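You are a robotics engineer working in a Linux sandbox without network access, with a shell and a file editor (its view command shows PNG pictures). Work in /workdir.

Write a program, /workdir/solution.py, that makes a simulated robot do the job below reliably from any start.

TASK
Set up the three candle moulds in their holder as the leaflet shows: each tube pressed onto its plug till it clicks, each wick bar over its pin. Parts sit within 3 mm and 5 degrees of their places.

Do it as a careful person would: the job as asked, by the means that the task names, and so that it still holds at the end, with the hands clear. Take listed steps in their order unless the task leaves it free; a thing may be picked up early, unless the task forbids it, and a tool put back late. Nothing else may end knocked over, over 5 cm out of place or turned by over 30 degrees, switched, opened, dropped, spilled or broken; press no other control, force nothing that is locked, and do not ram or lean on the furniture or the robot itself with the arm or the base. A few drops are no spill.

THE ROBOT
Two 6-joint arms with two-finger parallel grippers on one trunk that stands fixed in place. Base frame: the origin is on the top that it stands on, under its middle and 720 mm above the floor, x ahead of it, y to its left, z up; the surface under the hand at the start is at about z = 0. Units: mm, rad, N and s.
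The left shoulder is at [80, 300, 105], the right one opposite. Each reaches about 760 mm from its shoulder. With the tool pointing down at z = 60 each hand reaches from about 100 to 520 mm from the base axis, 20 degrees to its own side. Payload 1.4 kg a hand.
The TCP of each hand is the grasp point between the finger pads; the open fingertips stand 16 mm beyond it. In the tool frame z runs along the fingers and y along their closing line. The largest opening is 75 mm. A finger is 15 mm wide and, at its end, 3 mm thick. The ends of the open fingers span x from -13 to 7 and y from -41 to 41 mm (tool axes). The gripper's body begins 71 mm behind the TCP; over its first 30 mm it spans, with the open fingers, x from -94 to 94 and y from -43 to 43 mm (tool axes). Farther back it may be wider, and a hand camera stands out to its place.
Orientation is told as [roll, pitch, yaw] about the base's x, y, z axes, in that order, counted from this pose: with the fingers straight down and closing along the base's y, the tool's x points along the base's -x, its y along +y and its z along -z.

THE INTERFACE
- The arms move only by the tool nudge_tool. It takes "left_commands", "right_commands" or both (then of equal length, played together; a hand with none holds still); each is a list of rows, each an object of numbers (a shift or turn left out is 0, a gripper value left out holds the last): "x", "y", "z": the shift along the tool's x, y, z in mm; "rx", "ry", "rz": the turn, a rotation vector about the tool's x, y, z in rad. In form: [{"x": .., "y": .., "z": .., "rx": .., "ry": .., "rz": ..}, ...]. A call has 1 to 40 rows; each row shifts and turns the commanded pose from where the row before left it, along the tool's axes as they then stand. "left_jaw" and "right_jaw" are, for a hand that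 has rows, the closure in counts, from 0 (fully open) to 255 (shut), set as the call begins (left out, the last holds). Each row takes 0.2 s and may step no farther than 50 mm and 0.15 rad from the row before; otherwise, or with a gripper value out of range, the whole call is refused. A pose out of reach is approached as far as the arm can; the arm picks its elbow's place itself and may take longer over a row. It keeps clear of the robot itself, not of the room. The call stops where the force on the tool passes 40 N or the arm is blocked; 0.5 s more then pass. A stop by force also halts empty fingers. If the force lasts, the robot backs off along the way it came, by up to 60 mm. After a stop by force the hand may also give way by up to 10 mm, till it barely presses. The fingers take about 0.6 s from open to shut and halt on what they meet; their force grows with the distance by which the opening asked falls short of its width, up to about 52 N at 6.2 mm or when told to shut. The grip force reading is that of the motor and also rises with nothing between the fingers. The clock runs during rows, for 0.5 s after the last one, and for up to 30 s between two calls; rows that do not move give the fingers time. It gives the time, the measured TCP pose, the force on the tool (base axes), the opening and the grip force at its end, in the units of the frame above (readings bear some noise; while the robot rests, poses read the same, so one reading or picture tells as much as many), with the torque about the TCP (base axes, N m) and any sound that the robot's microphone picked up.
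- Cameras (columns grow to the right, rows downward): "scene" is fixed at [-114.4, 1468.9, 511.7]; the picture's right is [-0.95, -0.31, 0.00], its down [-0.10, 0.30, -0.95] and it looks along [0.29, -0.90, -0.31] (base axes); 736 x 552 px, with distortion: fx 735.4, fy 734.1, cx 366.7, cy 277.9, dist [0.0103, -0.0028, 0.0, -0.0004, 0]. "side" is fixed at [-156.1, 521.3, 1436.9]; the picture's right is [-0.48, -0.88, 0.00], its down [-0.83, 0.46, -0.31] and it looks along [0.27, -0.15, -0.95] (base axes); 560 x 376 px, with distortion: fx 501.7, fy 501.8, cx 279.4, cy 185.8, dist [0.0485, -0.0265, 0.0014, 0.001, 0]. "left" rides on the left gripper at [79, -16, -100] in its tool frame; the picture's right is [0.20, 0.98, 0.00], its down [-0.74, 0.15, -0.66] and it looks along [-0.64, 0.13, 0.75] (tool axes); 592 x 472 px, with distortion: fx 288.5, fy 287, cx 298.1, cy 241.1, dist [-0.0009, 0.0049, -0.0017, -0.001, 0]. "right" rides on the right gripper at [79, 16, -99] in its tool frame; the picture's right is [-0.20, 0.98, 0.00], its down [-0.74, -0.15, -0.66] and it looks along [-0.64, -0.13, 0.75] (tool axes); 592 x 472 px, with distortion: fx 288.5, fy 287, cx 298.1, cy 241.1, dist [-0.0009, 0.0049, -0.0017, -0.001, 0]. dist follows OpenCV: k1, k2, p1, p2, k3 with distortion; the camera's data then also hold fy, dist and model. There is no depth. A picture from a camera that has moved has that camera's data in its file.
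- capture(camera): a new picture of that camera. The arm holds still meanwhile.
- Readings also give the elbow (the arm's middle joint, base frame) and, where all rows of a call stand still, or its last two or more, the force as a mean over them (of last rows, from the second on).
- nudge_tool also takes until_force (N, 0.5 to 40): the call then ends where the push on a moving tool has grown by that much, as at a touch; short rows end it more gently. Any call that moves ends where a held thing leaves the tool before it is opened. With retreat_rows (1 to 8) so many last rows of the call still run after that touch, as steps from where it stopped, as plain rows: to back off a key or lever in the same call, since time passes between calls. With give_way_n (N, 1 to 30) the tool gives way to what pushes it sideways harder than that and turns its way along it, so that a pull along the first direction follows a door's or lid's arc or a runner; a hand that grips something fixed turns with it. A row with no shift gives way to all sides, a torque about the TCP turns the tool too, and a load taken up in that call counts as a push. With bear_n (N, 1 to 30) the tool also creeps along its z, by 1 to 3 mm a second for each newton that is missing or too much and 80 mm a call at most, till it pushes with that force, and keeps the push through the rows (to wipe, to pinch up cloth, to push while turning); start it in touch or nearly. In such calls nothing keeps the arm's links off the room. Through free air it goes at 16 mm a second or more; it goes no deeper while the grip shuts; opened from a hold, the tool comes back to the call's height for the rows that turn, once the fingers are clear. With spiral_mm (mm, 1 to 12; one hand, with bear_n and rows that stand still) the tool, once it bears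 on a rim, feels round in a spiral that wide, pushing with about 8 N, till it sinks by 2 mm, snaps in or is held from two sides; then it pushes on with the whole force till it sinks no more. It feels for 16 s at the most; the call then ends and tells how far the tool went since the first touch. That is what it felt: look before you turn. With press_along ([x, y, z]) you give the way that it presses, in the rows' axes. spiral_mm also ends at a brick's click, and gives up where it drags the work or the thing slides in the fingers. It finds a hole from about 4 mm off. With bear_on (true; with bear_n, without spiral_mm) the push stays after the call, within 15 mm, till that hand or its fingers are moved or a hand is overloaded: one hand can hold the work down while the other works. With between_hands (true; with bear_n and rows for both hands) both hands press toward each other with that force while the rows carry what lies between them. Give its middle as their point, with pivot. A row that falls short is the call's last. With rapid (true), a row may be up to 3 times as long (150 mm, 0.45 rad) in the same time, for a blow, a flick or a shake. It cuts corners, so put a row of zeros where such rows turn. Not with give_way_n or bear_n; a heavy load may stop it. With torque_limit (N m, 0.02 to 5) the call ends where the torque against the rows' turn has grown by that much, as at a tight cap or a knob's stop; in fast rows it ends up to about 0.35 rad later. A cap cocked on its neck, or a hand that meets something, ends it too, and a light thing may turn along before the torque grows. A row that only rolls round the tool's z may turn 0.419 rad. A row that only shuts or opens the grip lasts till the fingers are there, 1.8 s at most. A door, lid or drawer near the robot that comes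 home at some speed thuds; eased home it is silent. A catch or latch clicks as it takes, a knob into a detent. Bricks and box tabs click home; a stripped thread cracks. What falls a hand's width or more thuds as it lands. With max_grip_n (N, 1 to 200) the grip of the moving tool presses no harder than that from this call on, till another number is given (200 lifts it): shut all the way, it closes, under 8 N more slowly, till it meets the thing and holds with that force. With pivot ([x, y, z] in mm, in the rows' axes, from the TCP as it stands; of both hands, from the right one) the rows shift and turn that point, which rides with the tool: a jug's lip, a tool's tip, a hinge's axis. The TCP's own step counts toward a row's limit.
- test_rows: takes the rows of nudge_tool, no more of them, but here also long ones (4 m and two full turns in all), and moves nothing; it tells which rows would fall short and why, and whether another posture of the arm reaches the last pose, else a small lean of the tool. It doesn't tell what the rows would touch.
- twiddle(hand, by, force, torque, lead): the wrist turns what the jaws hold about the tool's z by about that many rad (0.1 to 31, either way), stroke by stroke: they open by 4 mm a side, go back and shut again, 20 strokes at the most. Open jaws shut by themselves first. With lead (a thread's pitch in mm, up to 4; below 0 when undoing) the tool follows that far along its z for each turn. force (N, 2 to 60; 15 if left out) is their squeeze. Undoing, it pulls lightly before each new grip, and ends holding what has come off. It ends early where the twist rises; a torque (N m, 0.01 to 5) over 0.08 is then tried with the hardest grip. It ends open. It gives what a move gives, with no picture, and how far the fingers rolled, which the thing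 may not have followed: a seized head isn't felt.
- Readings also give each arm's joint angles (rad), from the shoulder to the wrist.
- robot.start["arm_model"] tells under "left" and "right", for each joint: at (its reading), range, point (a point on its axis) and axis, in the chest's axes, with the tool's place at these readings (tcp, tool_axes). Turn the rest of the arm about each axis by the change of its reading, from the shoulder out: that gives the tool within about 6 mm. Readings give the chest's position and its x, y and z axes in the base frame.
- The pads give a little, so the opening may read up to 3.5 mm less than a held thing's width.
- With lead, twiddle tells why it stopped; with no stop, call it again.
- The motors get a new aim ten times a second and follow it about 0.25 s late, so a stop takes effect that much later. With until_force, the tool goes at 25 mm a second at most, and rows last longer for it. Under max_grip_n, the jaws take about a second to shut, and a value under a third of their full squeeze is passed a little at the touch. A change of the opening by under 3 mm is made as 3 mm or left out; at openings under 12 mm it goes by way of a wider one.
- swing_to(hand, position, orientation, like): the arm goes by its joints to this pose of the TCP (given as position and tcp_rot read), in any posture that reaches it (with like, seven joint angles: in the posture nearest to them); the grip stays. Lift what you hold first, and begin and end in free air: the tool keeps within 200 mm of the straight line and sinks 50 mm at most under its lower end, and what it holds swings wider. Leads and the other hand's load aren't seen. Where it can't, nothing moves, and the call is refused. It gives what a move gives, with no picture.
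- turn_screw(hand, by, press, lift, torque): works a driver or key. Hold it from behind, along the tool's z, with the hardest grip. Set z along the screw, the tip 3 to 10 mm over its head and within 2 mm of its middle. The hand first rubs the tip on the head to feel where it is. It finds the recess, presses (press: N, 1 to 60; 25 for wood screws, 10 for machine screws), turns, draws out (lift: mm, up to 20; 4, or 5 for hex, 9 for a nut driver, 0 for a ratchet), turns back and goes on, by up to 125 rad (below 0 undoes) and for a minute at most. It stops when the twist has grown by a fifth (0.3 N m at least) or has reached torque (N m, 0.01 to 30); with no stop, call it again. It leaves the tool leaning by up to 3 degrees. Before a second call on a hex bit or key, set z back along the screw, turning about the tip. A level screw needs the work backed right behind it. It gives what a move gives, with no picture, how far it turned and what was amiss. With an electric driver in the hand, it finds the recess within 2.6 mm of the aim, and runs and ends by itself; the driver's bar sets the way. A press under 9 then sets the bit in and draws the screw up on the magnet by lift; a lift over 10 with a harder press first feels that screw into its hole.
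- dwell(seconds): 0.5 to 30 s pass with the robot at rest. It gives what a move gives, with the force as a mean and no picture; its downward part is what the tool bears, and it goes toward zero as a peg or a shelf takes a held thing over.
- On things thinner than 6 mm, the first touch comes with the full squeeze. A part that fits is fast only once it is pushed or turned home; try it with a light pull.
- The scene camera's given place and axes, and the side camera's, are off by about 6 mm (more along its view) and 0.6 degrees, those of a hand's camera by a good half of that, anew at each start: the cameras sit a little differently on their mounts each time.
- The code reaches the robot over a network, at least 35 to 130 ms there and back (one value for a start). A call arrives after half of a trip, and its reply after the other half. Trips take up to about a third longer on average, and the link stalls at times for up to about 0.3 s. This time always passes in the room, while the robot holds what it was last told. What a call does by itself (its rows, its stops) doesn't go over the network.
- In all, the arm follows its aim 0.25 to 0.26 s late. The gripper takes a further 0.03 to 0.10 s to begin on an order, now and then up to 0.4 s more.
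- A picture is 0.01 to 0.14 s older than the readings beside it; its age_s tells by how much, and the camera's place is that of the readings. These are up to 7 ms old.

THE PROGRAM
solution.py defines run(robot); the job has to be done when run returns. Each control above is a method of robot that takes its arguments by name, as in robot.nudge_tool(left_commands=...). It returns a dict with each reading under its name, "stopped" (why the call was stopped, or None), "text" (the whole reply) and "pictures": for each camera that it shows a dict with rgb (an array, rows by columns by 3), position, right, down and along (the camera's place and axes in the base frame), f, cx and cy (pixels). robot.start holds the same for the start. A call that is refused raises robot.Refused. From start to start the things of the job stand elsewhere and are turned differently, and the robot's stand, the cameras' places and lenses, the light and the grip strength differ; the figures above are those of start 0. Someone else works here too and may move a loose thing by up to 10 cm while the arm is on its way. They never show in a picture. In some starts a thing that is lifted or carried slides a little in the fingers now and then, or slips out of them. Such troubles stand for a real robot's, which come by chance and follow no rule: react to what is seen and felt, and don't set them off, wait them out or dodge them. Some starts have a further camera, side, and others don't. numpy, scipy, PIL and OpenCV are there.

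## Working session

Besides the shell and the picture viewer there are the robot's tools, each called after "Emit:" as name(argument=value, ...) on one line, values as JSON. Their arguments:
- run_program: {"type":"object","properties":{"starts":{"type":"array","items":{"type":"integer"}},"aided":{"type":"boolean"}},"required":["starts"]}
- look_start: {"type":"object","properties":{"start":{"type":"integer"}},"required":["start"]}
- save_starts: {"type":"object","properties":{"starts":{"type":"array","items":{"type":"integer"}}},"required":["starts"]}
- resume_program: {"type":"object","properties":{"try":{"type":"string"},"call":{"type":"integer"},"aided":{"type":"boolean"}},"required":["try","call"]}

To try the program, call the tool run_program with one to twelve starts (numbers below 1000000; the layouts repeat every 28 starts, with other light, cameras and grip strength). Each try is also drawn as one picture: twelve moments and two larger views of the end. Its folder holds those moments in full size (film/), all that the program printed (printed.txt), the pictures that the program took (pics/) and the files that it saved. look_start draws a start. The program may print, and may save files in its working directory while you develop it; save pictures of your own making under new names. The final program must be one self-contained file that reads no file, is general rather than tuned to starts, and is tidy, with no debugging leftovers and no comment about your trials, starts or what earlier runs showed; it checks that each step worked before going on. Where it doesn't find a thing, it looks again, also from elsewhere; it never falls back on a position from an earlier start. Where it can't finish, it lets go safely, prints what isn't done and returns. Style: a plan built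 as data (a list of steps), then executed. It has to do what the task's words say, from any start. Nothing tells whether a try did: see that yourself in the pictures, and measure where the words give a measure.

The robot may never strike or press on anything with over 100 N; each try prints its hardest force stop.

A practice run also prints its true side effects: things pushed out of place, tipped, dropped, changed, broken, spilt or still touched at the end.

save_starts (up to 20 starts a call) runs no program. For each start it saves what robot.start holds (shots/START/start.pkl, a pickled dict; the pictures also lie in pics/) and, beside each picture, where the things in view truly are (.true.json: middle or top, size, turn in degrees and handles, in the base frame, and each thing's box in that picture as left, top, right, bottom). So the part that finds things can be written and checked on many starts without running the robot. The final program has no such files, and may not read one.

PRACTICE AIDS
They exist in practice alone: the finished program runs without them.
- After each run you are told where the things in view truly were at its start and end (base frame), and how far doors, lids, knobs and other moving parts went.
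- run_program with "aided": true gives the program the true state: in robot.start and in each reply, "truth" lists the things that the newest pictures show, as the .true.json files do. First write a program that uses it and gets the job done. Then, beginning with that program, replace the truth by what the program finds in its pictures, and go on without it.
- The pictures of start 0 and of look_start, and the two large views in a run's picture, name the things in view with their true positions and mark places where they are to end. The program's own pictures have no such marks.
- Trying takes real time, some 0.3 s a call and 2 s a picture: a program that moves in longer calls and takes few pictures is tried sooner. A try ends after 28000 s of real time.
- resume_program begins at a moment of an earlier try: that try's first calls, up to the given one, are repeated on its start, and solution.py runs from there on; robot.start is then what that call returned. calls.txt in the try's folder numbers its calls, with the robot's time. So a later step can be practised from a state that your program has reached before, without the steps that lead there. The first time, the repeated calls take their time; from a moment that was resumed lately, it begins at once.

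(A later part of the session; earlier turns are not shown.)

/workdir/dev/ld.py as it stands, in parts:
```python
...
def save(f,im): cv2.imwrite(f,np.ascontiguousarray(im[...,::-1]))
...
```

```bash
cd /workdir; cp -r src bak/src_j; cp solution.py bak/solution_031.py; cat src/h_survey*; cat src/d_vision*
```

```text
# ---------------------------------------------------------------- finding things

Find = namedtuple('Find', 'score part pose')
ON_TABLE = np.array([7, 7, 1.5, .008, .008, .1])
PROPPED = np.array([7, 7, 9, .15, .15, .15])
ON_BASE = np.array([6, 6, 3, .06, .06, .35])


class Survey:
    """Takes pictures from wherever they are needed, and finds the things in them."""

    def __init__(self, scene):
        self.scene, self.calibration, self.shots, self.clue = scene, Calibration(scene), [], None

    def shots_of(self, *arms):
        return [shot for shot in self.shots if shot.arm in arms]

    def look_from(self, arm, joints):
        self.scene.travel(arm, joints)
        if arm.opening < WIDEST - 3:
            arm.set_jaws(WIDEST)
        self.shots.append(self.scene.shoot(arm))
        return self.shots[-1]

    def look_from_best(self, arm, joints, worth):
        """Looks from the worthiest of these postures that the arm can get to."""
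        for index in np.argsort(-worth)[:6]:
            with contextlib.suppress(NoWay):
                return self.look_from(arm, joints[index])
        raise NoWay(f'the {arm.name} hand finds no place to look from')

    def rise(self, arm):
        """Straight up, clear of any pin between the fingers, and then back over the arm's own foot."""
        start, heading = arm.tool, turn(Z, -arm.side * arm.read[0])
        high = shift(z=225 - start[Z, 3]) @ start
        high[:3, :3] = (heading @ turn(Y, -22 * DEG) @ inverse(heading) @ start)[:3, :3]
        arm.go_straight(high, 25.)
        arm.go_straight(arm.frames(arm.home)[5], 30.)

    def choose_home(self, arm):
        """A perch that is swung as far outward as the room allows."""
        swings = np.arange(-60, 31, 10) * DEG
        is_roomy = self.scene.clearance(arm, arm.perch(swings), arm.opening) > 30
        arm.home_swing, arm.is_home = swings[np.argmax(is_roomy)], False

    def find_holder(self):
        """Tries the places where the shots, singly or together, show a block of wood, until its edges bear one out."""
        holder, groups = self.scene.holder, [[shot] for shot in self.shots] + [self.shots]
        places = [best_place(group, HOLDER_PROBES, np.arange(0, 180, 5) * DEG) for group in groups]
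        poses = [pose for score, pose in sorted(places, key=lambda place: -place[0]) if score > 1.1]
        for pose in poses[:6]:
            holder.pose = pose
            for shot in self.shots_of(*self.scene.arms):
                self.calibration.sight_holder(shot)
            if self.calibration.sightings:
                return
        holder.pose = poses[0] if poses else None

    def find_furniture(self):
        """Places the holder, the leaflet, the table and, beyond its long edges, walls to keep away from."""
        scene = self.scene
        if not self.calibration.sightings:
            self.find_holder()
        for shot in self.shots_of(*scene.arms):
            shot.place()
        score, pose = best_place(self.shots, LEAFLET_PROBES, np.arange(0, 360, 5) * DEG)
        scene.leaflet.pose = pose if score > .6 else None
        frame = scene.holder.pose
        if frame is not None:
            table = (colour_map(self.shots, TABLE, 0.)[0] > .6).astype(np.uint8)
            patches = cv2.connectedComponents(cv2.morphologyEx(table, cv2.MORPH_OPEN, np.ones((9, 9))))[1]
            cells = MAP[patches == 1 + np.argmax(np.bincount(patches.ravel())[1:])]
            low, high = np.percentile((cells - frame[:2, 3]) @ frame[:2, :2], [.3, 99.7], axis=0)
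            scene.table = box((*low, -50), (*high, 0)).at(frame)
            scene.walls = [box((-2e3, y, -1e3), (2e3, y + 500, 2e3)).at(frame) for y in (low[Y] - 530, high[Y] + 30)]

    def study_holder(self, arm):
        """Calibrates an arm on the holder, seen from postures that differ as much as they can."""
        scene, calibration = self.scene, self.calibration
        if not calibration.sightings:
            self.find_furniture()
        if scene.holder.pose is None:
            raise Trouble('the holder is not found')
        for shot in self.shots_of(arm):
            calibration.sight_holder(shot)
        for _ in range(14):
            if calibration.count(arm) >= 6:
                calibration.review(arm)
            if calibration.count(arm) >= 6:
                return
            joints = self.lookouts(arm)
            seen = scene.view(arm, joints, apply(scene.holder.pose, scene.holder.edges(None)[::8, 0])).mean(1)
            used = np.array([shot.read for shot in self.shots_of(arm)])
            novelty = length((joints[:, None] - used) * [1, 1, 1, 1, 1.2, .5]).min(1)
            calibration.sight_holder(self.look_from_best(arm, joints, seen ** 4 * novelty))
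        raise Trouble(f'the {arm.name} hand does not see the holder well enough')

    def lookouts(self, arm):
        scene = self.scene
        joints = scene.postures(arm, 2500)
        joints = joints[(joints[:, 1] < 30 * DEG) & (arm.frames(joints)[5][:, Z, 3] > 190)]
        return joints[np.minimum(scene.clearance(arm, joints, WIDEST), scene.headroom(arm, joints)) > 25]

    def look_further(self):
        """Looks at those parts of the table within reach that the shots show least, above all near the clue."""
        scene, shots = self.scene, self.shots_of(*self.scene.arms)
        cells = np.dstack([MAP, 0 * MAP[..., 0]])[::8, ::8].reshape(-1, 3)
        reach = np.min([length(cells - ARM_BASE * (1, side, 0)) for side in SIDES.values()], 0)
        gaps = np.min([solid.distance(cells) for solid in scene.solids() + MAST + FEET], 0)
        wanted = (scene.table.distance(cells) < 1) & (reach < 780) & (cells[:, X] > -200) & (gaps > 15)
        seen = colour_map(shots, TABLE, 0., [scene.unhidden(shot) for shot in shots])[1][::8, ::8].ravel()
        interest = 1 if self.clue is None else .05 + np.exp(-(length((cells - self.clue)[:, :2]) / 160) ** 2)
        need = (np.exp(-seen / .2) * interest)[wanted]
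        offers = []
        for arm in scene.arms:
            joints = self.lookouts(arm)
            offers.append((arm, joints, scene.view(arm, joints, cells[wanted]) @ need * (.7 if arm.is_home else 1)))
        return self.look_from_best(*max(offers, key=lambda offer: offer[2].max()))

    def peaks(self, share):
        """Places on the table where a map is highest."""
        peaks = (share > .3) & (share == cv2.dilate(share, np.ones((9, 9))))
        places = MAP[peaks][np.argsort(-share[peaks])]
        return places[self.scene.table.distance(np.c_[places, 0 * places[:, 0]]) < 1][:14]

    def seeds(self, shots, frees):
        """Places where the shots agree on what may be a missing part, each with the parts that it could be."""
        scene = self.scene
        for parts, height, blur in ((scene.plugs, 12, 1.2), (scene.tubes, 28, 2.5), (scene.bars, 13, 1.2)):
            if any(part.pose is None for part in parts):
                share = cv2.GaussianBlur(colour_map(shots, parts[0].colour, height, frees)[0], (0, 0), blur)
                yield from ((place, parts) for place in self.peaks(share))
        for tube in scene.tubes:
            if tube.pose is None:
                pattern = np.subtract(*rim_pattern(tube, MAP_STEP))
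                share = cv2.filter2D(colour_map(shots, GLINT, 2 * tube.half, frees)[0], -1, 1.5 * pattern)
                yield from ((place, scene.tubes) for place in self.peaks(share)[:3])

    def identify(self, part, place, shots, frees, skip=()):
        """The best pose of a part near a place, for each of the ways in which it may rest.

        After a fall it may also lie on the holder or lean against it.
        """
        point, others = np.r_[place, 15], self.scene.solids([part, *skip])
        around = point + np.r_[[(0, 0, 0)], ring(25, 0, 8)[:, 0]]
        worth = np.array([sample(free, shot.project(around)[None]).mean() ** 2
                          * np.sqrt(max(unit(shot.pose[:3, 3] - point)[Z], 0)) / max(shot.pixel_size(point), .9)
                          for shot, free in zip(shots, frees)])
        best = [k for k in np.argsort(-worth)[:3] if worth[k] > .15 * worth.max()]
        holder = self.scene.holder.solids_at()[0]
        may_lean = part.is_upset and part.colour != Holder.colour and holder.distance(point) < 60
        for rest, leans in itertools.product(part.rests, range(1 + may_lean)):
            for first in best[:2]:
                overlap, pose = shots[first].locate(part, shift(*place, 18 * leans) @ rest, frees[first])
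                if overlap > .33:
                    fit = shots[first].best_fit(part, pose, PROPPED if leans else ON_TABLE, others)
                    pose = fit.pose if leans else part.rested(fit.pose)
                    overlaps = [shots[k].overlap(part, [pose], frees[k], 7)[0] for k in best]
                    doubt = .05 * leans + .3 * may_lean * ramp(holder.distance(apply(pose, part.hull())).min(), -3, -9)
                    yield Find((np.average(overlaps, weights=worth[best]) + fit.support) / 2 - doubt, part, pose)
                    if fit.support > .75 or overlap > .7:
                        break

    def open_to(self, parts, shot, skip=()):
        """The pixels of a shot in which to seek these parts.  Fallen ones may lie in front of holder and plugs."""
        beneath = [thing for thing in [self.scene.holder] + self.scene.plugs
                   if all(part.is_upset and part.colour != thing.colour for part in parts)]
        return self.scene.unhidden(shot, [*skip, *beneath])

    def find_parts(self, shots):
        """Gives each missing part the pose that suits it best, as long as no better claim lies there."""
        scene = self.scene
        frees = [self.open_to(scene.missing(), shot) for shot in shots]
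        finds = [find for place, parts in self.seeds(shots, frees) for part in parts if not part.is_seated
                 for find in self.identify(part, place, shots, frees)
                 if part.pose is None or not part.shows_rim_only(find.pose)]
        self.finds = finds  #DBG
        claimed = []
        for score, part, pose in sorted(finds, key=lambda find: -find.score):
            is_taken = any(part.colour == other.part.colour and apart(pose, other.pose) < 35 for other in claimed)
            if score > .6 and not is_taken:
                claimed.append(Find(score, part, pose))
                if part.pose is None:
                    part.pose = pose

    def find_on_base(self, part, shot):
        """A part that was lost near its seat may have come down in it, or askew on its base."""
        seat = self.scene.seat(part)
        is_near = self.clue is not None and length(self.clue[:2] - seat[:2, 3]) < 80
        if is_near and all(thing.is_seated for thing in part.base.things):
            fit = shot.best_fit(part, seat, ON_BASE, self.scene.solids())
            print('    on base', part.name, round(fit.support, 2), round(fit.merit, 1), mm_deg(inverse(seat) @ fit.pose))  #DBG
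            has_colour = part.colour != RED or shot.overlap(part, [fit.pose], shot.free)[0] > .4
            if fit.support > .68 and fit.merit > 5 and has_colour:
                part.pose = fit.pose

    def lose(self, part, clue, *shots):
        """A part is gone, perhaps to near this point.  Only these shots and later ones can tell where it is."""
        part.pose, part.is_seated, self.clue, self.shots = None, False, clue, list(shots)

    def search(self):
        """Finds the missing parts in the hands' shots, and takes more shots until it has them all."""
        scene = self.scene
        for _ in range(14):
            shots = self.shots_of(*scene.arms)
            for part in scene.missing() if shots else ():
                self.find_on_base(part, shots[-1])
            if scene.missing() and shots:
                self.find_parts(shots)
            if not scene.missing():
                return
            print('   missing', [part.name for part in scene.missing()])  #DBG
            self.look_further()
        self.shots = []
        raise Trouble(f'not found: {", ".join(part.name for part in scene.missing())}')

    def look_at(self, part, arm, joints):
        """Looks at a part from a posture close to this one, other than the one that the arm is in."""
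        scene = self.scene
        noise = scene.random.normal(size=(1500, 6)) * scene.random.uniform(10, 110, (1500, 1)) / LEVERS
        noise = noise[(arm.slack(joints + noise) > 4 * DEG) & (arm.frames(joints + noise)[5][:, Z, 3] > 110)]
        noise = noise[scene.clearance(arm, joints + noise, WIDEST) > 22]
        joints, points = joints + noise, apply(part.pose, part.hull())
        if not len(joints):
            joints, noise = self.lookouts(arm), np.zeros(6)
        middle = points.mean(0)
        worth = scene.view(arm, joints, points[::3], 220.).mean(1) ** 3 * scene.in_sight(arm, joints, middle, [part])
        worth *= 2 + scene.view(arm, joints, middle + ring(90, 0, 12)[:, 0]).mean(1) - length(noise * LEVERS) / 400
        return self.look_from_best(arm, joints, worth * ramp(stride(arm.joints, joints), 0, 80))

    def inspect(self, part, arm, joints):
        """Makes sure of a part on the table.  If it is gone, or is not what it seemed, it is sought."""
        scene, last = self.scene, part.pose
        shot = self.look_at(part, arm, joints)
        kin = [other for other in scene.parts if other.colour == part.colour and not other.is_seated]
        free = self.open_to([part], shot, [part])
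        finds = [find for other in kin for find in self.identify(other, last[:2, 3], [shot], [free], [part])
                 if other is part or not other.shows_rim_only(find.pose)]
        best = max(finds, key=lambda find: find.score, default=Find(0, part, last))
        print('    inspect', part.name, [(f.part.name, round(float(f.score), 2)) for f in finds], best.pose[:2, 3] - last[:2, 3])  #DBG
        self.lose(part, (best.part.pose if best.score > .62 else last)[:3, 3], shot)
        if best.score > .62:
            best.part.pose = best.pose
        self.search()

    def raise_hands(self):
        scene = self.scene
        for arm in scene.arms:
            self.shots.append(scene.shoot(arm))
            self.rise(arm)
        self.shots += [scene.shoot(name) for name in scene.robot.start['pictures'] if name not in SIDES]

    def look_round(self):
        """Looks about from over the arms' feet, where nothing can stand, until the furniture is found."""
        scene = self.scene
        for swings, wrist in (((70, 35, 0), 0), ((52, 18), -20), ((80, 45, 10), 15)):
            for arm in scene.arms:
                for swing in swings:
                    self.look_from(arm, arm.perch(swing * DEG) + wrist * DEG * np.eye(6)[3])
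                scene.send_home(arm)
                self.calibration.fit_mount(arm, self.shots_of(arm))
            self.find_furniture()
            if self.calibration.sightings and scene.leaflet.pose is not None:
                break
        if scene.holder.pose is None:
< truncated lines 266-369 >
... .34) * ramp(u, .13, .25)
        off_table = ramp(u + .4 * v, .08, .17)
        pale = np.log(cv2.GaussianBlur(self.rgb[..., ::2].mean(2, dtype=np.float32), (0, 0), .6) + 12)
        ridge = cv2.morphologyEx(pale, cv2.MORPH_TOPHAT, cv2.getStructuringElement(cv2.MORPH_ELLIPSE, (9, 9)))
        shares = [(1 - off_table) * (1 - warm) * ramp(v, -.3, -.2), is_red, warm * (1 - is_red),
                  off_table * (1 - warm) * ramp(light, -.75, -.45), ramp(cv2.dilate(ridge, np.ones((3, 3))), .1, .3)]
        return [(255 * share).astype(np.uint8) for share in shares]

    def outline(self, points):
        return cv2.convexHull(self.project(points).astype(np.float32))[:, 0]

    def without(self, hulls, margin):
        """A copy of free in which these convex shapes are cleared as well, with a margin in pixels."""
        free = self.free.copy()
        for points in hulls:
            depth = (points - self.pose[:3, 3]) @ self.pose[:3, Z] - 12
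            ahead = depth > 0
            if ahead.any():
                share = depth[ahead, None] / (depth[ahead, None] - depth[~ahead])
                cuts = points[ahead, None] + share[..., None] * (points[~ahead] - points[ahead, None])
                polygon = np.round(self.outline(np.vstack([points[ahead], cuts.reshape(-1, 3)]))).astype(np.int32)
                cv2.fillConvexPoly(free, polygon, 0)
                cv2.polylines(free, [polygon], True, 0, 2 * margin + 1)
        return free

    def lay_out(self, samples):
        """For edge samples: their pixels, their directions, and weights that let each stretch of a line count once."""
        pixels = self.project(samples)
        along, pixels = unit(pixels[:, 1] - pixels[:, 0]), pixels[:, 0]
        ahead, aside = (np.sum((pixels[:, None] - pixels) * way, -1) for way in (along, along @ ACROSS))
        return pixels, along, 1 / np.sum(np.exp(-(aside / 1.5) ** 2 - (ahead / 22) ** 2) * (along @ along.T) ** 8, 0)

    def find_edges(self, samples, reach):
        """Looks across each edge sample for a step in colour.  Gives which have one, its pixel and the normal."""
        pixels = self.project(samples)
        along = unit(pixels[:, 1] - pixels[:, 0])
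        normal, pixels = along @ ACROSS, pixels[:, 0]
        offsets = np.arange(-reach - 1.5, reach + 1.6, .5)
        lines = pixels[:, None] + offsets[:, None] * normal[:, None]
        image = self.rgb.astype(np.float32)
        profile = sum(sample(image, lines + k * along[:, None], cv2.BORDER_REPLICATE) for k in (-1.6, -.5, .5, 1.6)) / 4
        profile = profile @ CONTRASTS / (profile.mean((1, 2)) + 12)[:, None, None]
        profile = (profile[:, :-2] + 2 * profile[:, 1:-1] + profile[:, 2:]) / 4
        step, offsets = length(profile[:, 3:] - profile[:, :-3]), offsets[3:-4] + .25
        before, at, after = step[:, :-2], step[:, 1:-1], step[:, 2:]
        peaks = at * (at >= before) * (at > after)
        best = np.arange(len(at)), np.argmax(np.minimum(peaks, .3) * np.exp(-.5 * (offsets / reach) ** 2), 1)
        curvature = np.minimum((before + after - 2 * at)[best], -1e-6)
        offset = offsets[best[1]] + .25 * np.clip((before - after)[best] / curvature, -1, 1)
        found = peaks[best] > .07
        return found, (pixels + offset[:, None] * normal)[found], normal[found]

    def edge_maps(self):
        """For each of eight directions, the thin lines where the colour steps across it."""
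        image = np.log(cv2.GaussianBlur(self.rgb.astype(np.float32), (0, 0), .9) + 16) @ CONTRASTS.astype(np.float32)
        x, y = (cv2.Sobel(image, -1, *order, scale=1 / 8) for order in ((1, 0), (0, 1)))
        cosine, sine = np.sum(x * x - y * y, 2), np.sum(2 * x * y, 2)
        angle, step = np.arctan2(sine, cosine) / 2, np.hypot(sine, cosine) ** .5
        pixels, normal = np.indices(step.shape)[::-1].transpose(1, 2, 0), np.dstack([np.cos(angle), np.sin(angle)])
        is_crest = (step >= sample(step, pixels + normal)) & (step >= sample(step, pixels - normal))
        lines = ramp(step, .025, .08) * is_crest
        return [lines * ramp(np.abs(np.cos(angle - k * np.pi / 8)), .45, .2) for k in range(8)]

    def visible_edges(self, thing, pose, others):
        """The samples of a thing's edges, in its own frame, that nothing hides."""
        eye = self.pose[:3, 3]
        samples = thing.edges(apply(inverse(pose), eye[None])[0])
        points = apply(pose, samples[:, 0])
        clear = self.shows(points)
        if self.arm:
            size = self.rgb.shape[1::-1]
            clear |= (apply(inverse(self.tool), points)[:, X] > 9) & (length(points - self.tool[:3, 3]) < 70) & np.all(
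                np.abs(self.project(points) - np.divide(size, 2)) < np.divide(size, 2) - 4, 1)
        travel = np.r_[.4, 1, 2, 3.5, 5.5, np.arange(8, 230, 6.)]
        sight = points[:, None] + travel[:, None] * unit(eye - points)[:, None]
        within = travel < length(eye - points)[:, None]
        for solids, margin in ((thing.solids_at(pose), -.04), (others, np.where(travel < 12, -.04, 1.5))):
            for solid in solids:
                clear &= ~np.any((solid.distance(sight) < margin) & within, 1)
        return samples[clear]

    def fit(self, thing, pose, spread, others=(), frame=None, reaches=(5, 3, 2, 2), motion=np.zeros(6)):
        """Moves a thing onto its edges in the picture, beginning with this motion.

        It is likely to leave the given pose by about spread, along and about the axes of frame.
        """
        frame = shift(*pose[:3, 3]) if frame is None else frame
        inner = inverse(frame) @ pose
        for reach in reaches:
            samples = self.visible_edges(thing, frame @ twist(motion) @ inner, others)
            if len(samples) < 12:
                return Fit(pose, 0, 0, 0, -np.inf, None)
            found, pixels, normal = self.find_edges(apply(frame @ twist(motion) @ inner, samples), reach)
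            points = apply(inner, samples[found, 0])

            def residual(x):
                return np.sum((self.project(apply(frame @ twist(x), points)) - pixels) * normal, 1) / .6

            widened = spread * max(1, length(motion / spread) / 2.5)
            motion, information = least_squares(residual, motion, widened, reach / 2.5)
        pose, hits = frame @ twist(motion) @ inner, np.abs(residual(motion)) < 1.5
        weights = self.lay_out(apply(pose, samples))[2]
        extent, support = weights.sum(), weights[found][hits].sum() / weights.sum()
        return Fit(pose, extent, support, hits.sum(), extent * (support - .4) - surprise(motion / spread), information)

    def guesses(self, thing, pose, spread, others, frame):
        """A few motions that bring a thing near edges in the picture: a swarm of them is bred on ever sharper maps."""
        samples, random = apply(pose, self.visible_edges(thing, pose, others)), np.random.default_rng(0)
        _, along, weights = self.lay_out(samples)
        chosen = np.searchsorted(np.cumsum(weights), (np.arange(100) + .5) / 100 * weights.sum())
        points, along = apply(inverse(frame), samples[chosen, 0]), along[chosen]
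        directions = np.round(np.arctan2(along[:, 1], along[:, 0]) * 8 / np.pi).astype(int) % 8
        ends = self.project(apply(frame @ twist(np.vstack([np.diag(spread), np.zeros(6)])), points))
        slope = np.sum((ends[:6] - ends[6]) * (along @ ACROSS), -1) / 10
        swarm, maps = random.normal(size=(2400, 6)) * np.linspace(.5, 4, 2400)[:, None], self.edge_maps
        for blur in (5, 3, 2, 1.2, 1.2):
            pixels = self.project(apply(frame @ twist(swarm * spread), points))
            merit = -surprise(swarm)
            for k in set(directions):
                nearness = np.minimum(2.5 * blur * cv2.GaussianBlur(maps[k], (0, 0), blur), 1)
                merit += sample(nearness, pixels[:, directions == k]).sum(1) * weights.sum() / 100
            swarm, best = swarm[np.argsort(-merit)], []
            while len(best) < 30 and len(swarm):
                best.append(swarm[0])
                swarm = swarm[length((swarm - swarm[0]) @ slope) > blur]
            steps = np.linalg.cholesky(inverse(slope @ slope.T * 3 / blur ** 2 + np.eye(6)))
            swarm = np.vstack([best, np.repeat(best, 40, 0) + random.normal(size=(40 * len(best), 6)) @ steps.T])
        return best[:4] * spread

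    def best_fit(self, thing, pose, spread, others, frame=None):
        """Fits from the given pose and, unless that fit is beyond doubt, from wherever else the thing may be."""
        frame = shift(*pose[:3, 3]) if frame is None else frame
        if frame[Z, Z] == 1 and not thing.shows_heading(pose):
            spread = spread * [1, 1, 1, 1, 1, .02]
        fits = [self.fit(thing, pose, spread, others, frame)]
        if fits[0].extent and fits[0].support < .85:
            fits += [self.fit(thing, pose, spread, others, frame, (2, 2, 2), motion)
                     for motion in self.guesses(thing, pose, spread, others, frame)]
        return max(fits, key=lambda fit: fit.merit)

    def overlap(self, thing, poses, free, reach=0):
        """Slides each pose level by up to reach (mm) to where its silhouette best fills a patch of its colour.

        Gives the best overlap (0 to 1) and its pose.
        """
        if thing.shows_rim_only(poses[0]):
            return self.rim_overlap(thing, poses[0], free, reach)
        hull, best = thing.hull(), (0., poses[0])
        colour = self.colours[thing.colour] * free
        for pose in poses:
            points = apply(pose, hull)
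            middle = points.mean(0)
            polygon, size = self.outline(points), self.pixel_size(middle)
            if np.ptp(polygon, axis=0).max() > 900:
                continue
            band, slack = int(np.clip(11 / size, 4, 14)), int(reach / size)
            corner = np.floor(polygon.min(0)).astype(int) - band
            inside = np.zeros(np.ceil(polygon.max(0) - corner + band + 1).astype(int)[::-1], np.uint8)
            cv2.fillConvexPoly(inside, np.round(16 * (polygon - corner)).astype(np.int32), 1, shift=4)
            around = cv2.dilate(inside, np.ones((2 * band + 1,) * 2))
            move, extent = np.c_[np.eye(2), slack - corner], tuple(np.add(inside.shape[::-1], 2 * slack))
            patch, window = (cv2.warpAffine(image, move, extent) for image in (colour, free))
            hit, near, seen = correlate(patch, inside), correlate(patch, around), correlate(window, inside)
            score = hit / (255 * (.75 * seen + .25 * inside.sum()) + near - hit + 1)
            row, column = np.unravel_index(np.argmax(score), score.shape)
            if score[row, column] > best[0]:
                rays = [self.ray(self.project(middle) + offset) for offset in ((0, 0), (column - slack, row - slack))]
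                old, new = (ray * (middle[Z] - self.pose[Z, 3]) / min(ray[Z], -.05) for ray in rays)
                best = float(score[row, column]), shift(*(new - old)[:2]) @ pose
        return best

    def locate(self, part, pose, free):
        """Slides and turns a part on the table, first widely and then finely, to where its colour is."""
        size = np.ptp(part.hull(), axis=0).max()
        for reach, headings in ((30 + size / 5, np.arange(0, 180, 12)), (14, np.arange(-8, 9, 4))):
            poses = np.repeat([pose], len(headings), 0)
            poses[:, :3, :3] = turn(Z, headings * DEG)[:, :3, :3] @ pose[:3, :3]
            overlap, pose = self.overlap(part, poses if part.shows_heading(pose) else [pose], free, reach)
        return overlap, pose

    def rim_overlap(self, tube, pose, free, reach):
        """Like overlap, for the glint on the rim of a standing tube."""
        rim, beside = rim_pattern(tube, 1.)
        steps = np.arange(-(len(rim) // 2) - int(reach), len(rim) // 2 + int(reach) + 1.)
        pixels = self.project(pose[:3, 3] + np.dstack(np.meshgrid(steps, steps, tube.half)))
        glint, window = (sample(image, pixels).astype(np.float32) for image in (self.colours[GLINT] * free, free))
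        hit, near, seen = correlate(glint, rim), correlate(glint, beside), correlate(window, rim)
        score = (hit - .7 * near) / (255 * (.75 * seen + .25))
        row, column = np.unravel_index(np.argmax(score), score.shape)
        return float(score[row, column]), shift(column - int(reach), row - int(reach)) @ pose


def rim_pattern(tube, step):
    """Weights for a tube's rim, and for the bands beside it, on a grid with this step."""
    steps = step * np.arange(-int((tube.tube_radius + 9) / step), int((tube.tube_radius + 9) / step) + 1)
    away = np.abs(np.hypot(steps, steps[:, None]) - tube.tube_radius + TUBE_WALL / 2)
    return [(band / band.sum()).astype(np.float32) for band in (ramp(away, step, 0), (away > 6) & (away < 9.5))]


def colour_map(shots, colour, height, frees=None):
    """From above: the share of the shots that show this colour at this height, and how well they see the place."""
    points = np.dstack([MAP, np.full(MAP.shape[:2], height)])
    votes = weights = np.zeros(MAP.shape[:2])
    for shot, free in zip(shots, frees or [shot.free for shot in shots]):
        pixels, size = shot.project(points), shot.pixel_size(points)
        steepness = np.clip((shot.pose[Z, 3] - height) / (size * shot.focal[0]), 0, 1)
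        weight = sample(free, pixels) * steepness / np.maximum(size, 1.2) ** 2
        votes, weights = votes + weight * sample(shot.colours[colour], pixels) / 255, weights + weight
    return (votes / (weights + .004)).astype(np.float32), weights


def best_place(shots, probes, headings):
    """Finds a big thing.  Each probe gives a colour, a height, a weight and a rectangle in the thing's frame."""
    maps = {key: colour_map(shots, *key)[0] for key in {probe[:2] for probe in probes}}
    cells, best = np.stack(np.meshgrid(*[np.arange(-70, 71) * MAP_STEP] * 2), -1), (-np.inf, None)
    for heading in headings:
        local, kernels = cells @ turn(Z, heading)[:2, :2], dict.fromkeys(maps, 0)
        for colour, height, weight, low, high in probes:
            inside = np.all((local >= low) & (local <= high), -1)
            kernels[colour, height] += weight * inside / inside.sum()
        score = sum(cv2.filter2D(maps[key], -1, kernels[key], borderType=cv2.BORDER_CONSTANT) for key in maps)
        cell = np.unravel_index(np.argmax(score), score.shape)
        if score[cell] > best[0]:
            best = score[cell], shift(*MAP[cell]) @ turn(Z, heading)
    return best


HOLDER_PROBES = [(WOOD, 18, 2.2, (-135, -45), (135, 45)), (WOOD, 18, -2.6, (-175, -85), (175, 85)),
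                 (TABLE, 18, .5, (-135, 60), (135, 100)), (TABLE, 18, .5, (-135, -100), (135, -60))]
LEAFLET_PROBES = [(TABLE, 0, .3, (-210, -130), (210, -106))] + [
    probe for z in (25, 135, 240) for y in [-96 + z / np.tan(Leaflet.slope)]
    for probe in ((GREY, z, .25, (-205, y - 4), (205, y + 4)),
                  (GREY, z, -.06, (-260, y - 4), (-220, y + 4)), (GREY, z, -.06, (220, y - 4), (260, y + 4)))]
```

```bash
cd /workdir; sed -n 255,280p src/h_survey.py; sed -n 1,100p src/d_vision.py; cat src/k_job.py
```

```text
        scene = self.scene
        for swings, wrist in (((70, 35, 0), 0), ((52, 18), -20), ((80, 45, 10), 15)):
            for arm in scene.arms:
                for swing in swings:
                    self.look_from(arm, arm.perch(swing * DEG) + wrist * DEG * np.eye(6)[3])
                scene.send_home(arm)
                self.calibration.fit_mount(arm, self.shots_of(arm))
            self.find_furniture()
            if self.calibration.sightings and scene.leaflet.pose is not None:
                break
        if scene.holder.pose is None:
            raise Trouble('the holder is not found')
        for arm in scene.arms:
            self.choose_home(arm)
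            scene.send_home(arm)

    def survey_table(self):
        self.find_furniture()
        for _ in range(4):
            self.look_further()
        self.find_furniture()
        self.search()
# ---------------------------------------------------------------- seeing

ACROSS = np.array([[0, 1], [-1, 0]])
CONTRASTS = np.array([[1, 1, 1], [6, -6, 0], [0, 4.5, -4.5]]).T / 3  # brightness and two differences of colour
MAP_STEP = 4.
MAP_X, MAP_Y = np.arange(-400, 1000, MAP_STEP), np.arange(-1000, 1000, MAP_STEP)
MAP = np.stack(np.meshgrid(MAP_X, MAP_Y), -1)


class Fit(namedtuple('Fit', 'pose extent support count merit information')):
    """extent tells how much of a thing's edges is in view, and support which share of that the picture bears out.

    count is the number of samples that it bears out, and merit weighs them against the odds of the pose.
    """

    @property
    def is_good(self):
        return self.support > .52 and self.merit > 2


def ramp(value, low, high):
    return np.clip((value - low) / (high - low), 0, 1)


def surprise(deviations):
    """What it costs a fit to lie so many standard deviations off; even far ones do occur."""
    return 1.6 * np.log1p(np.sum(deviations ** 2, -1) / 6)


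def camera_pose(picture):
    pose = shift(*picture['position'])
    pose[:3, :3] = Rotation.from_matrix(np.transpose([picture[k] for k in ('right', 'down', 'along')])).as_matrix()
    return pose


def sample(image, pixels, outside=cv2.BORDER_CONSTANT):
    return cv2.remap(image, pixels.astype(np.float32), None, cv2.INTER_LINEAR, borderMode=outside)


def correlate(image, pattern):
    return cv2.matchTemplate(image, pattern, cv2.TM_CCORR)


class Shot:
    """A picture with its camera's pose.  In free, the pixels that show the robot are cleared."""
    arm = None

    def __init__(self, picture, pose):
        self.rgb, self.pose = picture['rgb'], pose
        self.focal = np.array([picture['f'], picture.get('fy', picture['f'])])
        self.centre = np.array([picture['cx'], picture['cy']])
        self.distortion = np.array(picture.get('dist', [0.] * 5))
        self.free = np.ones(self.rgb.shape[:2], np.uint8)
        self.free[:3] = 0
        self.colours = self.tell_colours()

    def place(self):
        """Sets a hand camera's pose and the gripper's shadow in its picture from the arm's calibration."""
        self.pose = self.arm.camera(self.read)
        self.tool = self.pose @ inverse(self.arm.mount)
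        self.free = self.unobstructed
        self.free = self.without([apply(self.tool, hull) for hull in gripper_hulls(self.opening)], 3)

    def project(self, points):
        """Pixels of points in the base frame; those behind the camera land far outside the picture."""
        local = (points - self.pose[:3, 3]) @ self.pose[:3, :3]
        x, y = np.moveaxis(np.clip(local[..., :2] / np.maximum(local[..., 2:], 1e-3), -100, 100), -1, 0)
        k1, k2, p1, p2, k3 = self.distortion
        r = np.minimum(x * x + y * y, 2)
        gain = 1 + r * (k1 + r * (k2 + r * k3))
        u, v = np.clip(x, -1.5, 1.5), np.clip(y, -1.5, 1.5)
        return np.stack([x * gain + 2 * p1 * u * v + p2 * (r + 2 * u * u),
                         y * gain + 2 * p2 * u * v + p1 * (r + 2 * v * v)], -1) * self.focal + self.centre

    def ray(self, pixel):
        return self.pose[:3, :3] @ np.append((pixel - self.centre) / self.focal, 1)

    def pixel_size(self, points):
        return length(points - self.pose[:3, 3]) / self.focal[0]

    def shows(self, points):
        return sample(self.free, self.project(points)[None])[0] > 0

    def tell_colours(self):
        """How well each pixel matches each colour (0 to 255), judged against the table's green."""
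        red, green, blue = cv2.split(np.log(cv2.GaussianBlur(self.rgb.astype(np.float32), (0, 0), 1.) + 8))
        tints = np.dstack([red - green, blue - green, green])
        seen = sample(tints, self.project(np.dstack([MAP, 0 * MAP[..., 0]])[::2, ::2])).reshape(-1, 3)
        is_green = (seen[:, 0] < -.03) & (seen[:, 1] < -.1) & (seen[:, 1] > -.42)
        seen = np.vstack([seen[is_green], [(-.16, -.25, 4.8)] * 30])
        u, v, light = np.moveaxis(tints - np.median(seen, 0).astype(np.float32), -1, 0)
        is_red = ramp(u + .5 * v, .55, .8)
        warm = ramp(u - .6 * v, .22, .34) * ramp(u, .13, .25)
        off_table = ramp(u + .4 * v, .08, .17)
        pale = np.log(cv2.GaussianBlur(self.rgb[..., ::2].mean(2, dtype=np.float32), (0, 0), .6) + 12)
        ridge = cv2.morphologyEx(pale, cv2.MORPH_TOPHAT, cv2.getStructuringElement(cv2.MORPH_ELLIPSE, (9, 9)))
        shares = [(1 - off_table) * (1 - warm) * ramp(v, -.3, -.2), is_red, warm * (1 - is_red),
                  off_table * (1 - warm) * ramp(light, -.75, -.45), ramp(cv2.dilate(ridge, np.ones((3, 3))), .1, .3)]
        return [(255 * share).astype(np.uint8) for share in shares]

# ---------------------------------------------------------------- the job

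Step = namedtuple('Step', 'aim action arguments tries')


def make_plan(survey, handling):
    """The leaflet's order: first the plugs, then the tubes, then the bars."""
    scene = survey.scene
    return [
        Step('raise the hands', survey.raise_hands, (), 2),
        Step('find the holder', survey.look_round, (), 2),
        *[Step(f'calibrate the {arm.name} arm', survey.study_holder, (arm,), 2) for arm in scene.arms],
        Step('find the parts', survey.survey_table, (), 3),
        *[Step(f'keep the {part.name} within reach', handling.keep_within_reach, (part,), 5) for part in scene.parts],
        *[Step(f'put the {plug.name} into its pocket', handling.install, (plug,), 8) for plug in scene.plugs],
        *[Step(f'press the {tube.name} onto its plug', handling.install_tube, (tube,), 8) for tube in scene.tubes],
        *[Step(f'lay the {bar.name} over its pin', handling.install, (bar,), 8) for bar in scene.bars],
        *[Step(f'check the {bar.mould.name} mould', handling.confirm, (bar,), 6) for bar in scene.bars],
        Step('move the hands clear', handling.clear_hands, (), 3),
    ]


def succeeds(step, handling):
    """Tries a step, each time with empty hands, until it works or its tries are used up."""
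    for _ in range(step.tries):
        try:
            handling.empty_hands()
            step.action(*step.arguments)
            return True
        except Exception as trouble:
            if not isinstance(trouble, Trouble): _b.print(_tb.format_exc()[-700:])  #DBG
            print(len(handling.scene.robot.log), end=' ')  #DBG
            print(f'Trouble in the step "{step.aim}": {trouble}')
    return False


def run(robot):
    survey = Survey(Scene(robot))
    handling = Handling(survey)
    plan = make_plan(survey, handling)
    while plan and succeeds(plan[0], handling):
        plan.pop(0)
    if plan:
        succeeds(plan[-1], handling)
        print('Not done:', '; '.join(step.aim for step in plan[:-1] or plan))
    else:
        print('The three moulds are set up.')
```

```bash
cd /workdir; python3 - <<'E'
from PIL import Image
import glob
fs=['008_scene','011_left','016_left','022_right','035_left','040_left','053_right','070_left','082_right']
ims=[Image.open(f'runs/031_start87/pics/{f}.png').convert('RGB').resize((592,472)) for f in fs]
W=Image.new('RGB',(592*3,472*3))
for i,m in enumerate(ims): W.paste(m,((i%3)*592,(i//3)*472))
W.save('pics/a.png')
E
```

```text
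(no output)
```

View /workdir/pics/a.png

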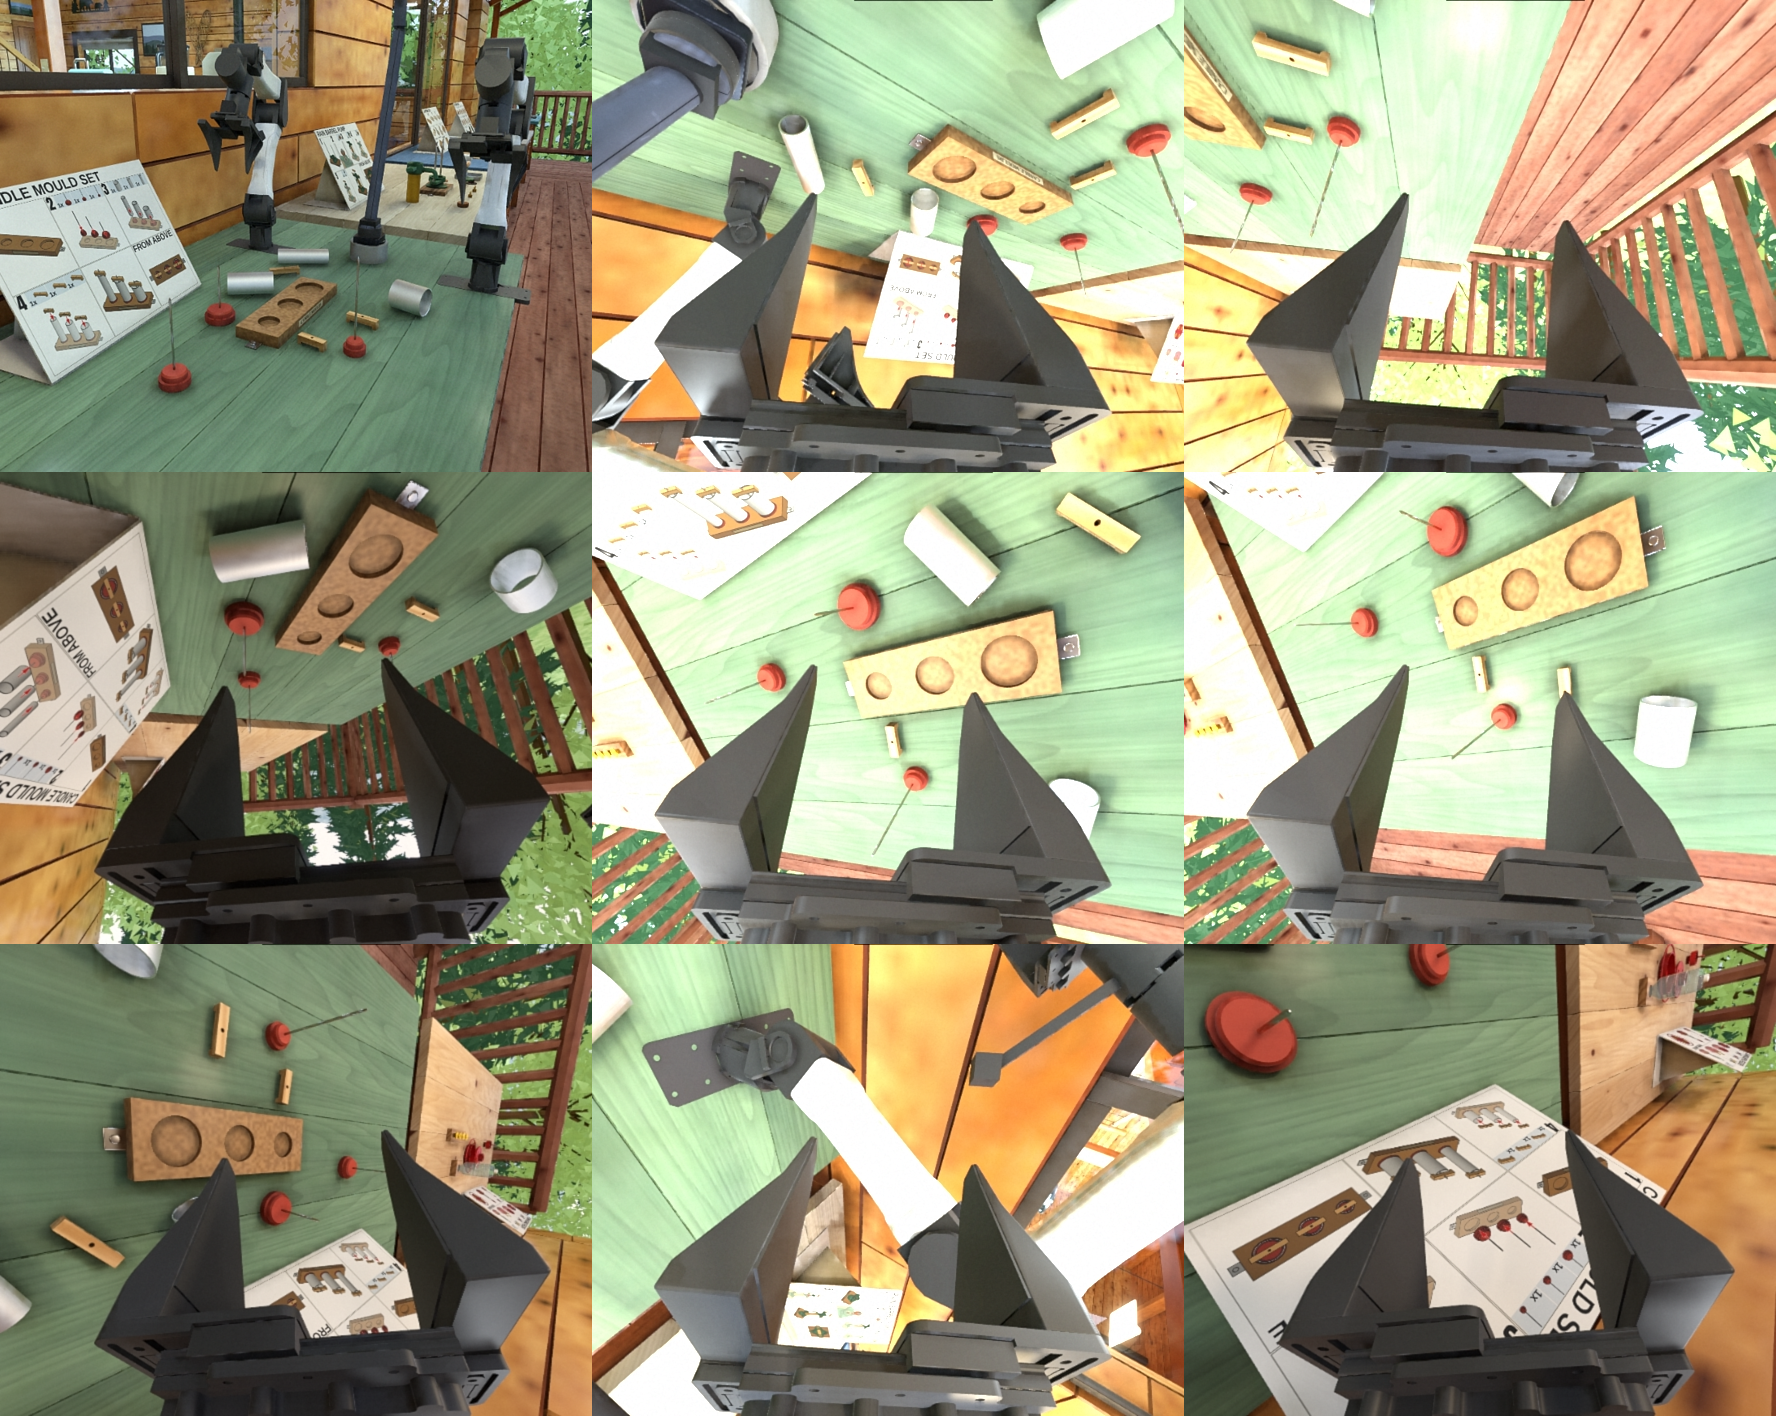

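```bash
cd /workdir; cat dev/mk.sh; sh dev/mk.sh x3; cat dev/ld.py; ls dev; ls shots | head -50; ls finds | wc -l; ls cases | wc -l
```

```text
#!/bin/sh
cd /workdir; cat src/*.py dev/rec.py dev/$1.py > solution.py; python3 -c "import ast;ast.parse(open('solution.py').read())"
import glob,os,pickle,json,sys,time
_src=''.join(open(f).read() for f in sorted(glob.glob('/workdir/src/*.py')))
open('/workdir/dev/_all.py','w').write(_src)
import _all as S
from _all import *
np.set_printoptions(precision=2,suppress=True,linewidth=180)
STARTS=[s for s in sorted(int(x) for x in os.listdir('/workdir/shots')) if os.path.exists(f'/workdir/shots/{s}/start.pkl')]
def start(s): return pickle.load(open(f'/workdir/shots/{s}/start.pkl','rb'))
def truth(s):
    t={}
    for f in glob.glob(f'/workdir/shots/{s}/pics/000_*.true.json'):
        for x in json.load(open(f))['things']: t[x['name']]=x
    return t
def save(f,im): cv2.imwrite(f,np.ascontiguousarray(im[...,::-1]))
def sheet(ims,cols,w=None):
    ims=list(ims)
    if w: ims=[cv2.resize(i,(w,int(i.shape[0]*w/i.shape[1])),interpolation=cv2.INTER_AREA if w<i.shape[1] else cv2.INTER_CUBIC) for i in ims]
    H=max(i.shape[0] for i in ims);W=max(i.shape[1] for i in ims)
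    ims=[cv2.copyMakeBorder(i,0,H-i.shape[0],0,W-i.shape[1],0) for i in ims]
    while len(ims)%cols: ims.append(np.zeros_like(ims[0]))
    return np.vstack([np.hstack(ims[i:i+cols]) for i in range(0,len(ims),cols)])
def label(im,t):
    im=np.ascontiguousarray(im);cv2.putText(im,str(t),(3,16),0,.55,(0,0,0),3);cv2.putText(im,str(t),(3,16),0,.55,(255,255,0),1);return im
def loadlog(run):
    log=pickle.load(open(sorted(glob.glob(f'/workdir/runs/{run}*'))[0]+'/log.pkl','rb'))
    for e in log:
        for p in e[2].get('pictures',{}).values():
            if p['rgb'].ndim<3: p['rgb']=cv2.imdecode(p['rgb'],1)
    return log
class End(BaseException): pass
class Replay:
    class Refused(Exception): pass
    def __init__(s,run,stop=10**9): s.log=loadlog(run);s.start=s.log[0][2];s.i=0;s.stop=stop;s.truth=s.start.get('truth')
    def __getattr__(s,name):
        def call(**kw):
            s.i+=1
            if s.i>=min(len(s.log),s.stop): raise End()
            n,k,r=s.log[s.i]
            if n!=name or set(k)!=set(kw): print('replay diverged at',s.i,n,list(k),name,list(kw));raise End()
            return r
        return call
def overlay(shot,items,k=2,mask=True):
    im=cv2.resize(shot.rgb,None,fx=k,fy=k,interpolation=cv2.INTER_CUBIC)
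    if mask: cv2.drawContours(im,[c*k for c in cv2.findContours(shot.free,cv2.RETR_LIST,cv2.CHAIN_APPROX_NONE)[0]],-1,(0,0,255),1)
    for thing,pose,*rest in items:
        sm=shot.visible_edges(thing,pose,rest[0] if rest else ())
        for u in shot.project(apply(pose,sm[:,0])): cv2.circle(im,tuple(np.round((u+.5)*k-.5).astype(int).tolist()),1 if k>1 else 0,(0,255,255),-1)
    return im
class Still:
    def __init__(s,log): s.start=log[0][2];s.reply=None
    def capture(s,camera): return s.reply
def shots_from(run):
    """scene, survey with all the pictures of a logged run, not yet calibrated"""
    log=loadlog(run);robot=Still(log);scene=Scene(robot);sv=Survey(scene)
    for i,(n,k,r) in enumerate(log[1:],1):
        if n=='capture':
            robot.reply=r;arm=[a for a in scene.arms if a.name==k['camera']]
            sv.shots.append(scene.shoot(arm[0] if arm else k['camera']));sv.shots[-1].call=i
        elif 'left_position' in r:
            for a in scene.arms: a.note(r)
    return scene,sv
def calibrated(run,n=99):
    scene,sv=shots_from(run);c=sv.calibration;sv.shots=sv.shots[:n]
    allshots=sv.shots;sv.shots=[s for s in allshots if not s.arm]+[s for a in scene.arms for s in [s for s in allshots if s.arm is a][:4]]
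    for a in scene.arms: c.fit_mount(a,sv.shots_of(a))
    sv.find_furniture();sv.shots=allshots
    for a in scene.arms:
        for sh in sv.shots_of(a): c.sight_holder(sh)
        c.review(a)
    sv.find_furniture()
    for a in scene.arms: sv.choose_home(a)
    return scene,sv
TN={'slim plug':'slim mould plug','middle plug':'middle mould plug','stout plug':'stout mould plug','slim tube':'slim mould tube','middle tube':'middle mould tube','stout tube':'stout mould tube','short bar':'short wick bar','middle bar':'middle wick bar','long bar':'long wick bar'}
def scene_from_layout(run):
    d=pickle.load(open(f'/workdir/runs/{run}/layout.pkl','rb'));s=int(run.split('start')[1])
    scene=Scene(Still([(0,0,start(s))]))
    for t in [scene.holder,scene.leaflet]+scene.parts: t.pose=d[t.name]
    scene.table=Solid(*d['table']);scene.walls=[Solid(*w) for w in d['walls']]
    sv=Survey(scene)
    for a in scene.arms: sv.choose_home(a)
    return scene
def true_pose(part,x):
    c=x['centre'];yaw=x['yaw']*DEG
    if isinstance(part,Tube): return shift(c[0],c[1])@turn(Z,yaw)@part.rests[int(x['tilt']>45)]
    return shift(c[0],c[1])@turn(Z,yaw)
def scene_from_truth(s):
    h=pickle.load(open('/workdir/dev/holders.pkl','rb'))[s];t=truth(s)
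    if s==19: h=shift(372,186)@turn(Z,45*DEG)
    if s in (5,7,12,21): h=shift(*h[:2,3])@turn(Z,47*DEG)
    if s==3: h=shift(*h[:2,3])@turn(Z,-2*DEG)
    if s==6: h=shift(281,-254)@turn(Z,90*DEG)
    scene=Scene(Still([(0,0,start(s))]));scene.holder.pose=h
    scene.leaflet.pose=shift(*t['leaflet']['centre'][:2])@turn(Z,t['leaflet']['yaw']*DEG) if 'leaflet' in t else h@shift(200,-310)@turn(Z,np.pi)
    scene.table=box((-620,-447,-50),(611,397,0)).at(h);scene.walls=[box((-2e3,y,-1e3),(2e3,y+500,2e3)).at(h) for y in (-447-530,397+30)]
    for p in scene.parts: p.pose=true_pose(p,t[TN[p.name]])
    sv=Survey(scene)
    for a in scene.arms: sv.choose_home(a)
    return scene
LAYOUTS=[s for s in STARTS if s not in (28,29)]
_h=Holder();_pl=[Plug(m,_h) for m in MOULDS];_tb=[Tube(p) for p in _pl];_br=[Bar(p,t) for p,t in zip(_pl,_tb)]
THINGS={(t.name,False):t for t in _pl+_tb+_br};THINGS.update({(t.base.name,True):t.base for t in _pl+_tb+_br})
def load_cases(*runs): return [c for r in runs or ('*',) for f in sorted(glob.glob(f'/workdir/cases/{r}.pkl')) for c in pickle.load(open(f,'rb'))]
def case_shot(c):
    k=c['shot'];s=Shot(dict(rgb=cv2.imdecode(c['png'],1),f=k['focal'][0],fy=k['focal'][1],cx=k['centre'][0],cy=k['centre'][1],dist=k['distortion']),k['pose'])
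    s.free=cv2.imdecode(c['free'],0);s.tool=k['tool'];s.opening=k['opening'];s.arm=True
    return s,THINGS[c['name'],c['stack']],[Solid(*o) for o in c['others']]
def case_pic(c,pose,text='',w=560,k=2):
    s,t,o=case_shot(c);im=cv2.resize(s.rgb,None,fx=k,fy=k,interpolation=cv2.INTER_CUBIC);px=s.project(apply(pose,s.visible_edges(t,pose,o)[:,0]))
    for u in px: cv2.circle(im,tuple(np.round((u+.5)*k-.5).astype(int).tolist()),1,(0,255,255),-1)
    if len(px):
        mid=(px.min(0)+px.max(0))/2;r=int(max(np.ptp(px,axis=0).max()/2+25,70)*k);im=cv2.getRectSubPix(im,(2*r,2*r),tuple((mid*k).tolist()))
    return label(cv2.resize(im,(w,w),interpolation=cv2.INTER_AREA if im.shape[0]>w else cv2.INTER_CUBIC),f"{c['run'][4:]} {c['call']} {c['name']} {text}")
def load_finds(*runs): return [c for r in runs or ('*',) for f in sorted(glob.glob(f'/workdir/finds/{r}.pkl')) for c in pickle.load(open(f,'rb'))]
def find_case(c):
    scene=Scene(Still([(0,0,start(0))]));sv=Survey(scene);scene.table=Solid(*c['table']);sv.clue=c['clue']
    for t in [scene.holder,scene.leaflet]+scene.parts:
        t.pose,t.is_seated,up=c['state'][t.name]
        if up: t.upset()
    for x in c['shots']:
        k=x['shot'];s=Shot(dict(rgb=cv2.imdecode(x['png'],1),f=k['focal'][0],fy=k['focal'][1],cx=k['centre'][0],cy=k['centre'][1],dist=k['distortion']),k['pose'])
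        s.free=cv2.imdecode(x['free'],0);s.tool=k['tool'];s.opening=k['opening'];s.arm=scene.arms[0];sv.shots.append(s)
    return scene,sv
_all.py
cases.py
crop.py
ed.py
ex1.py
exlib.py
f1.py
f2.py
f3.py
f4.py
f5.py
final.py
finds.py
fing.py
fit5.pkl
g1.py
h1.py
h2.py
h3.py
h4.py
holders.pkl
k0.py
kin.py
kin_core.py
l1.py
ld.py
mk.sh
obs.pkl
p1.py
p2.py
pics.py
r1.py
rec.py
rp.py
s1.py
s2.py
s3.py
s4.py
s5.py
s6.py
same.py
sf.py
sheet.py
t.py
tab.py
vis0.py
why.py
x1.py
x2.py
x3.py
x4.py
x5.py
x6.py
0
1
10
11
12
13
14
15
16
17
18
19
2
20
21
22
23
24
25
26
27
28
29
3
36
4
5
6
7
9
6
11
```

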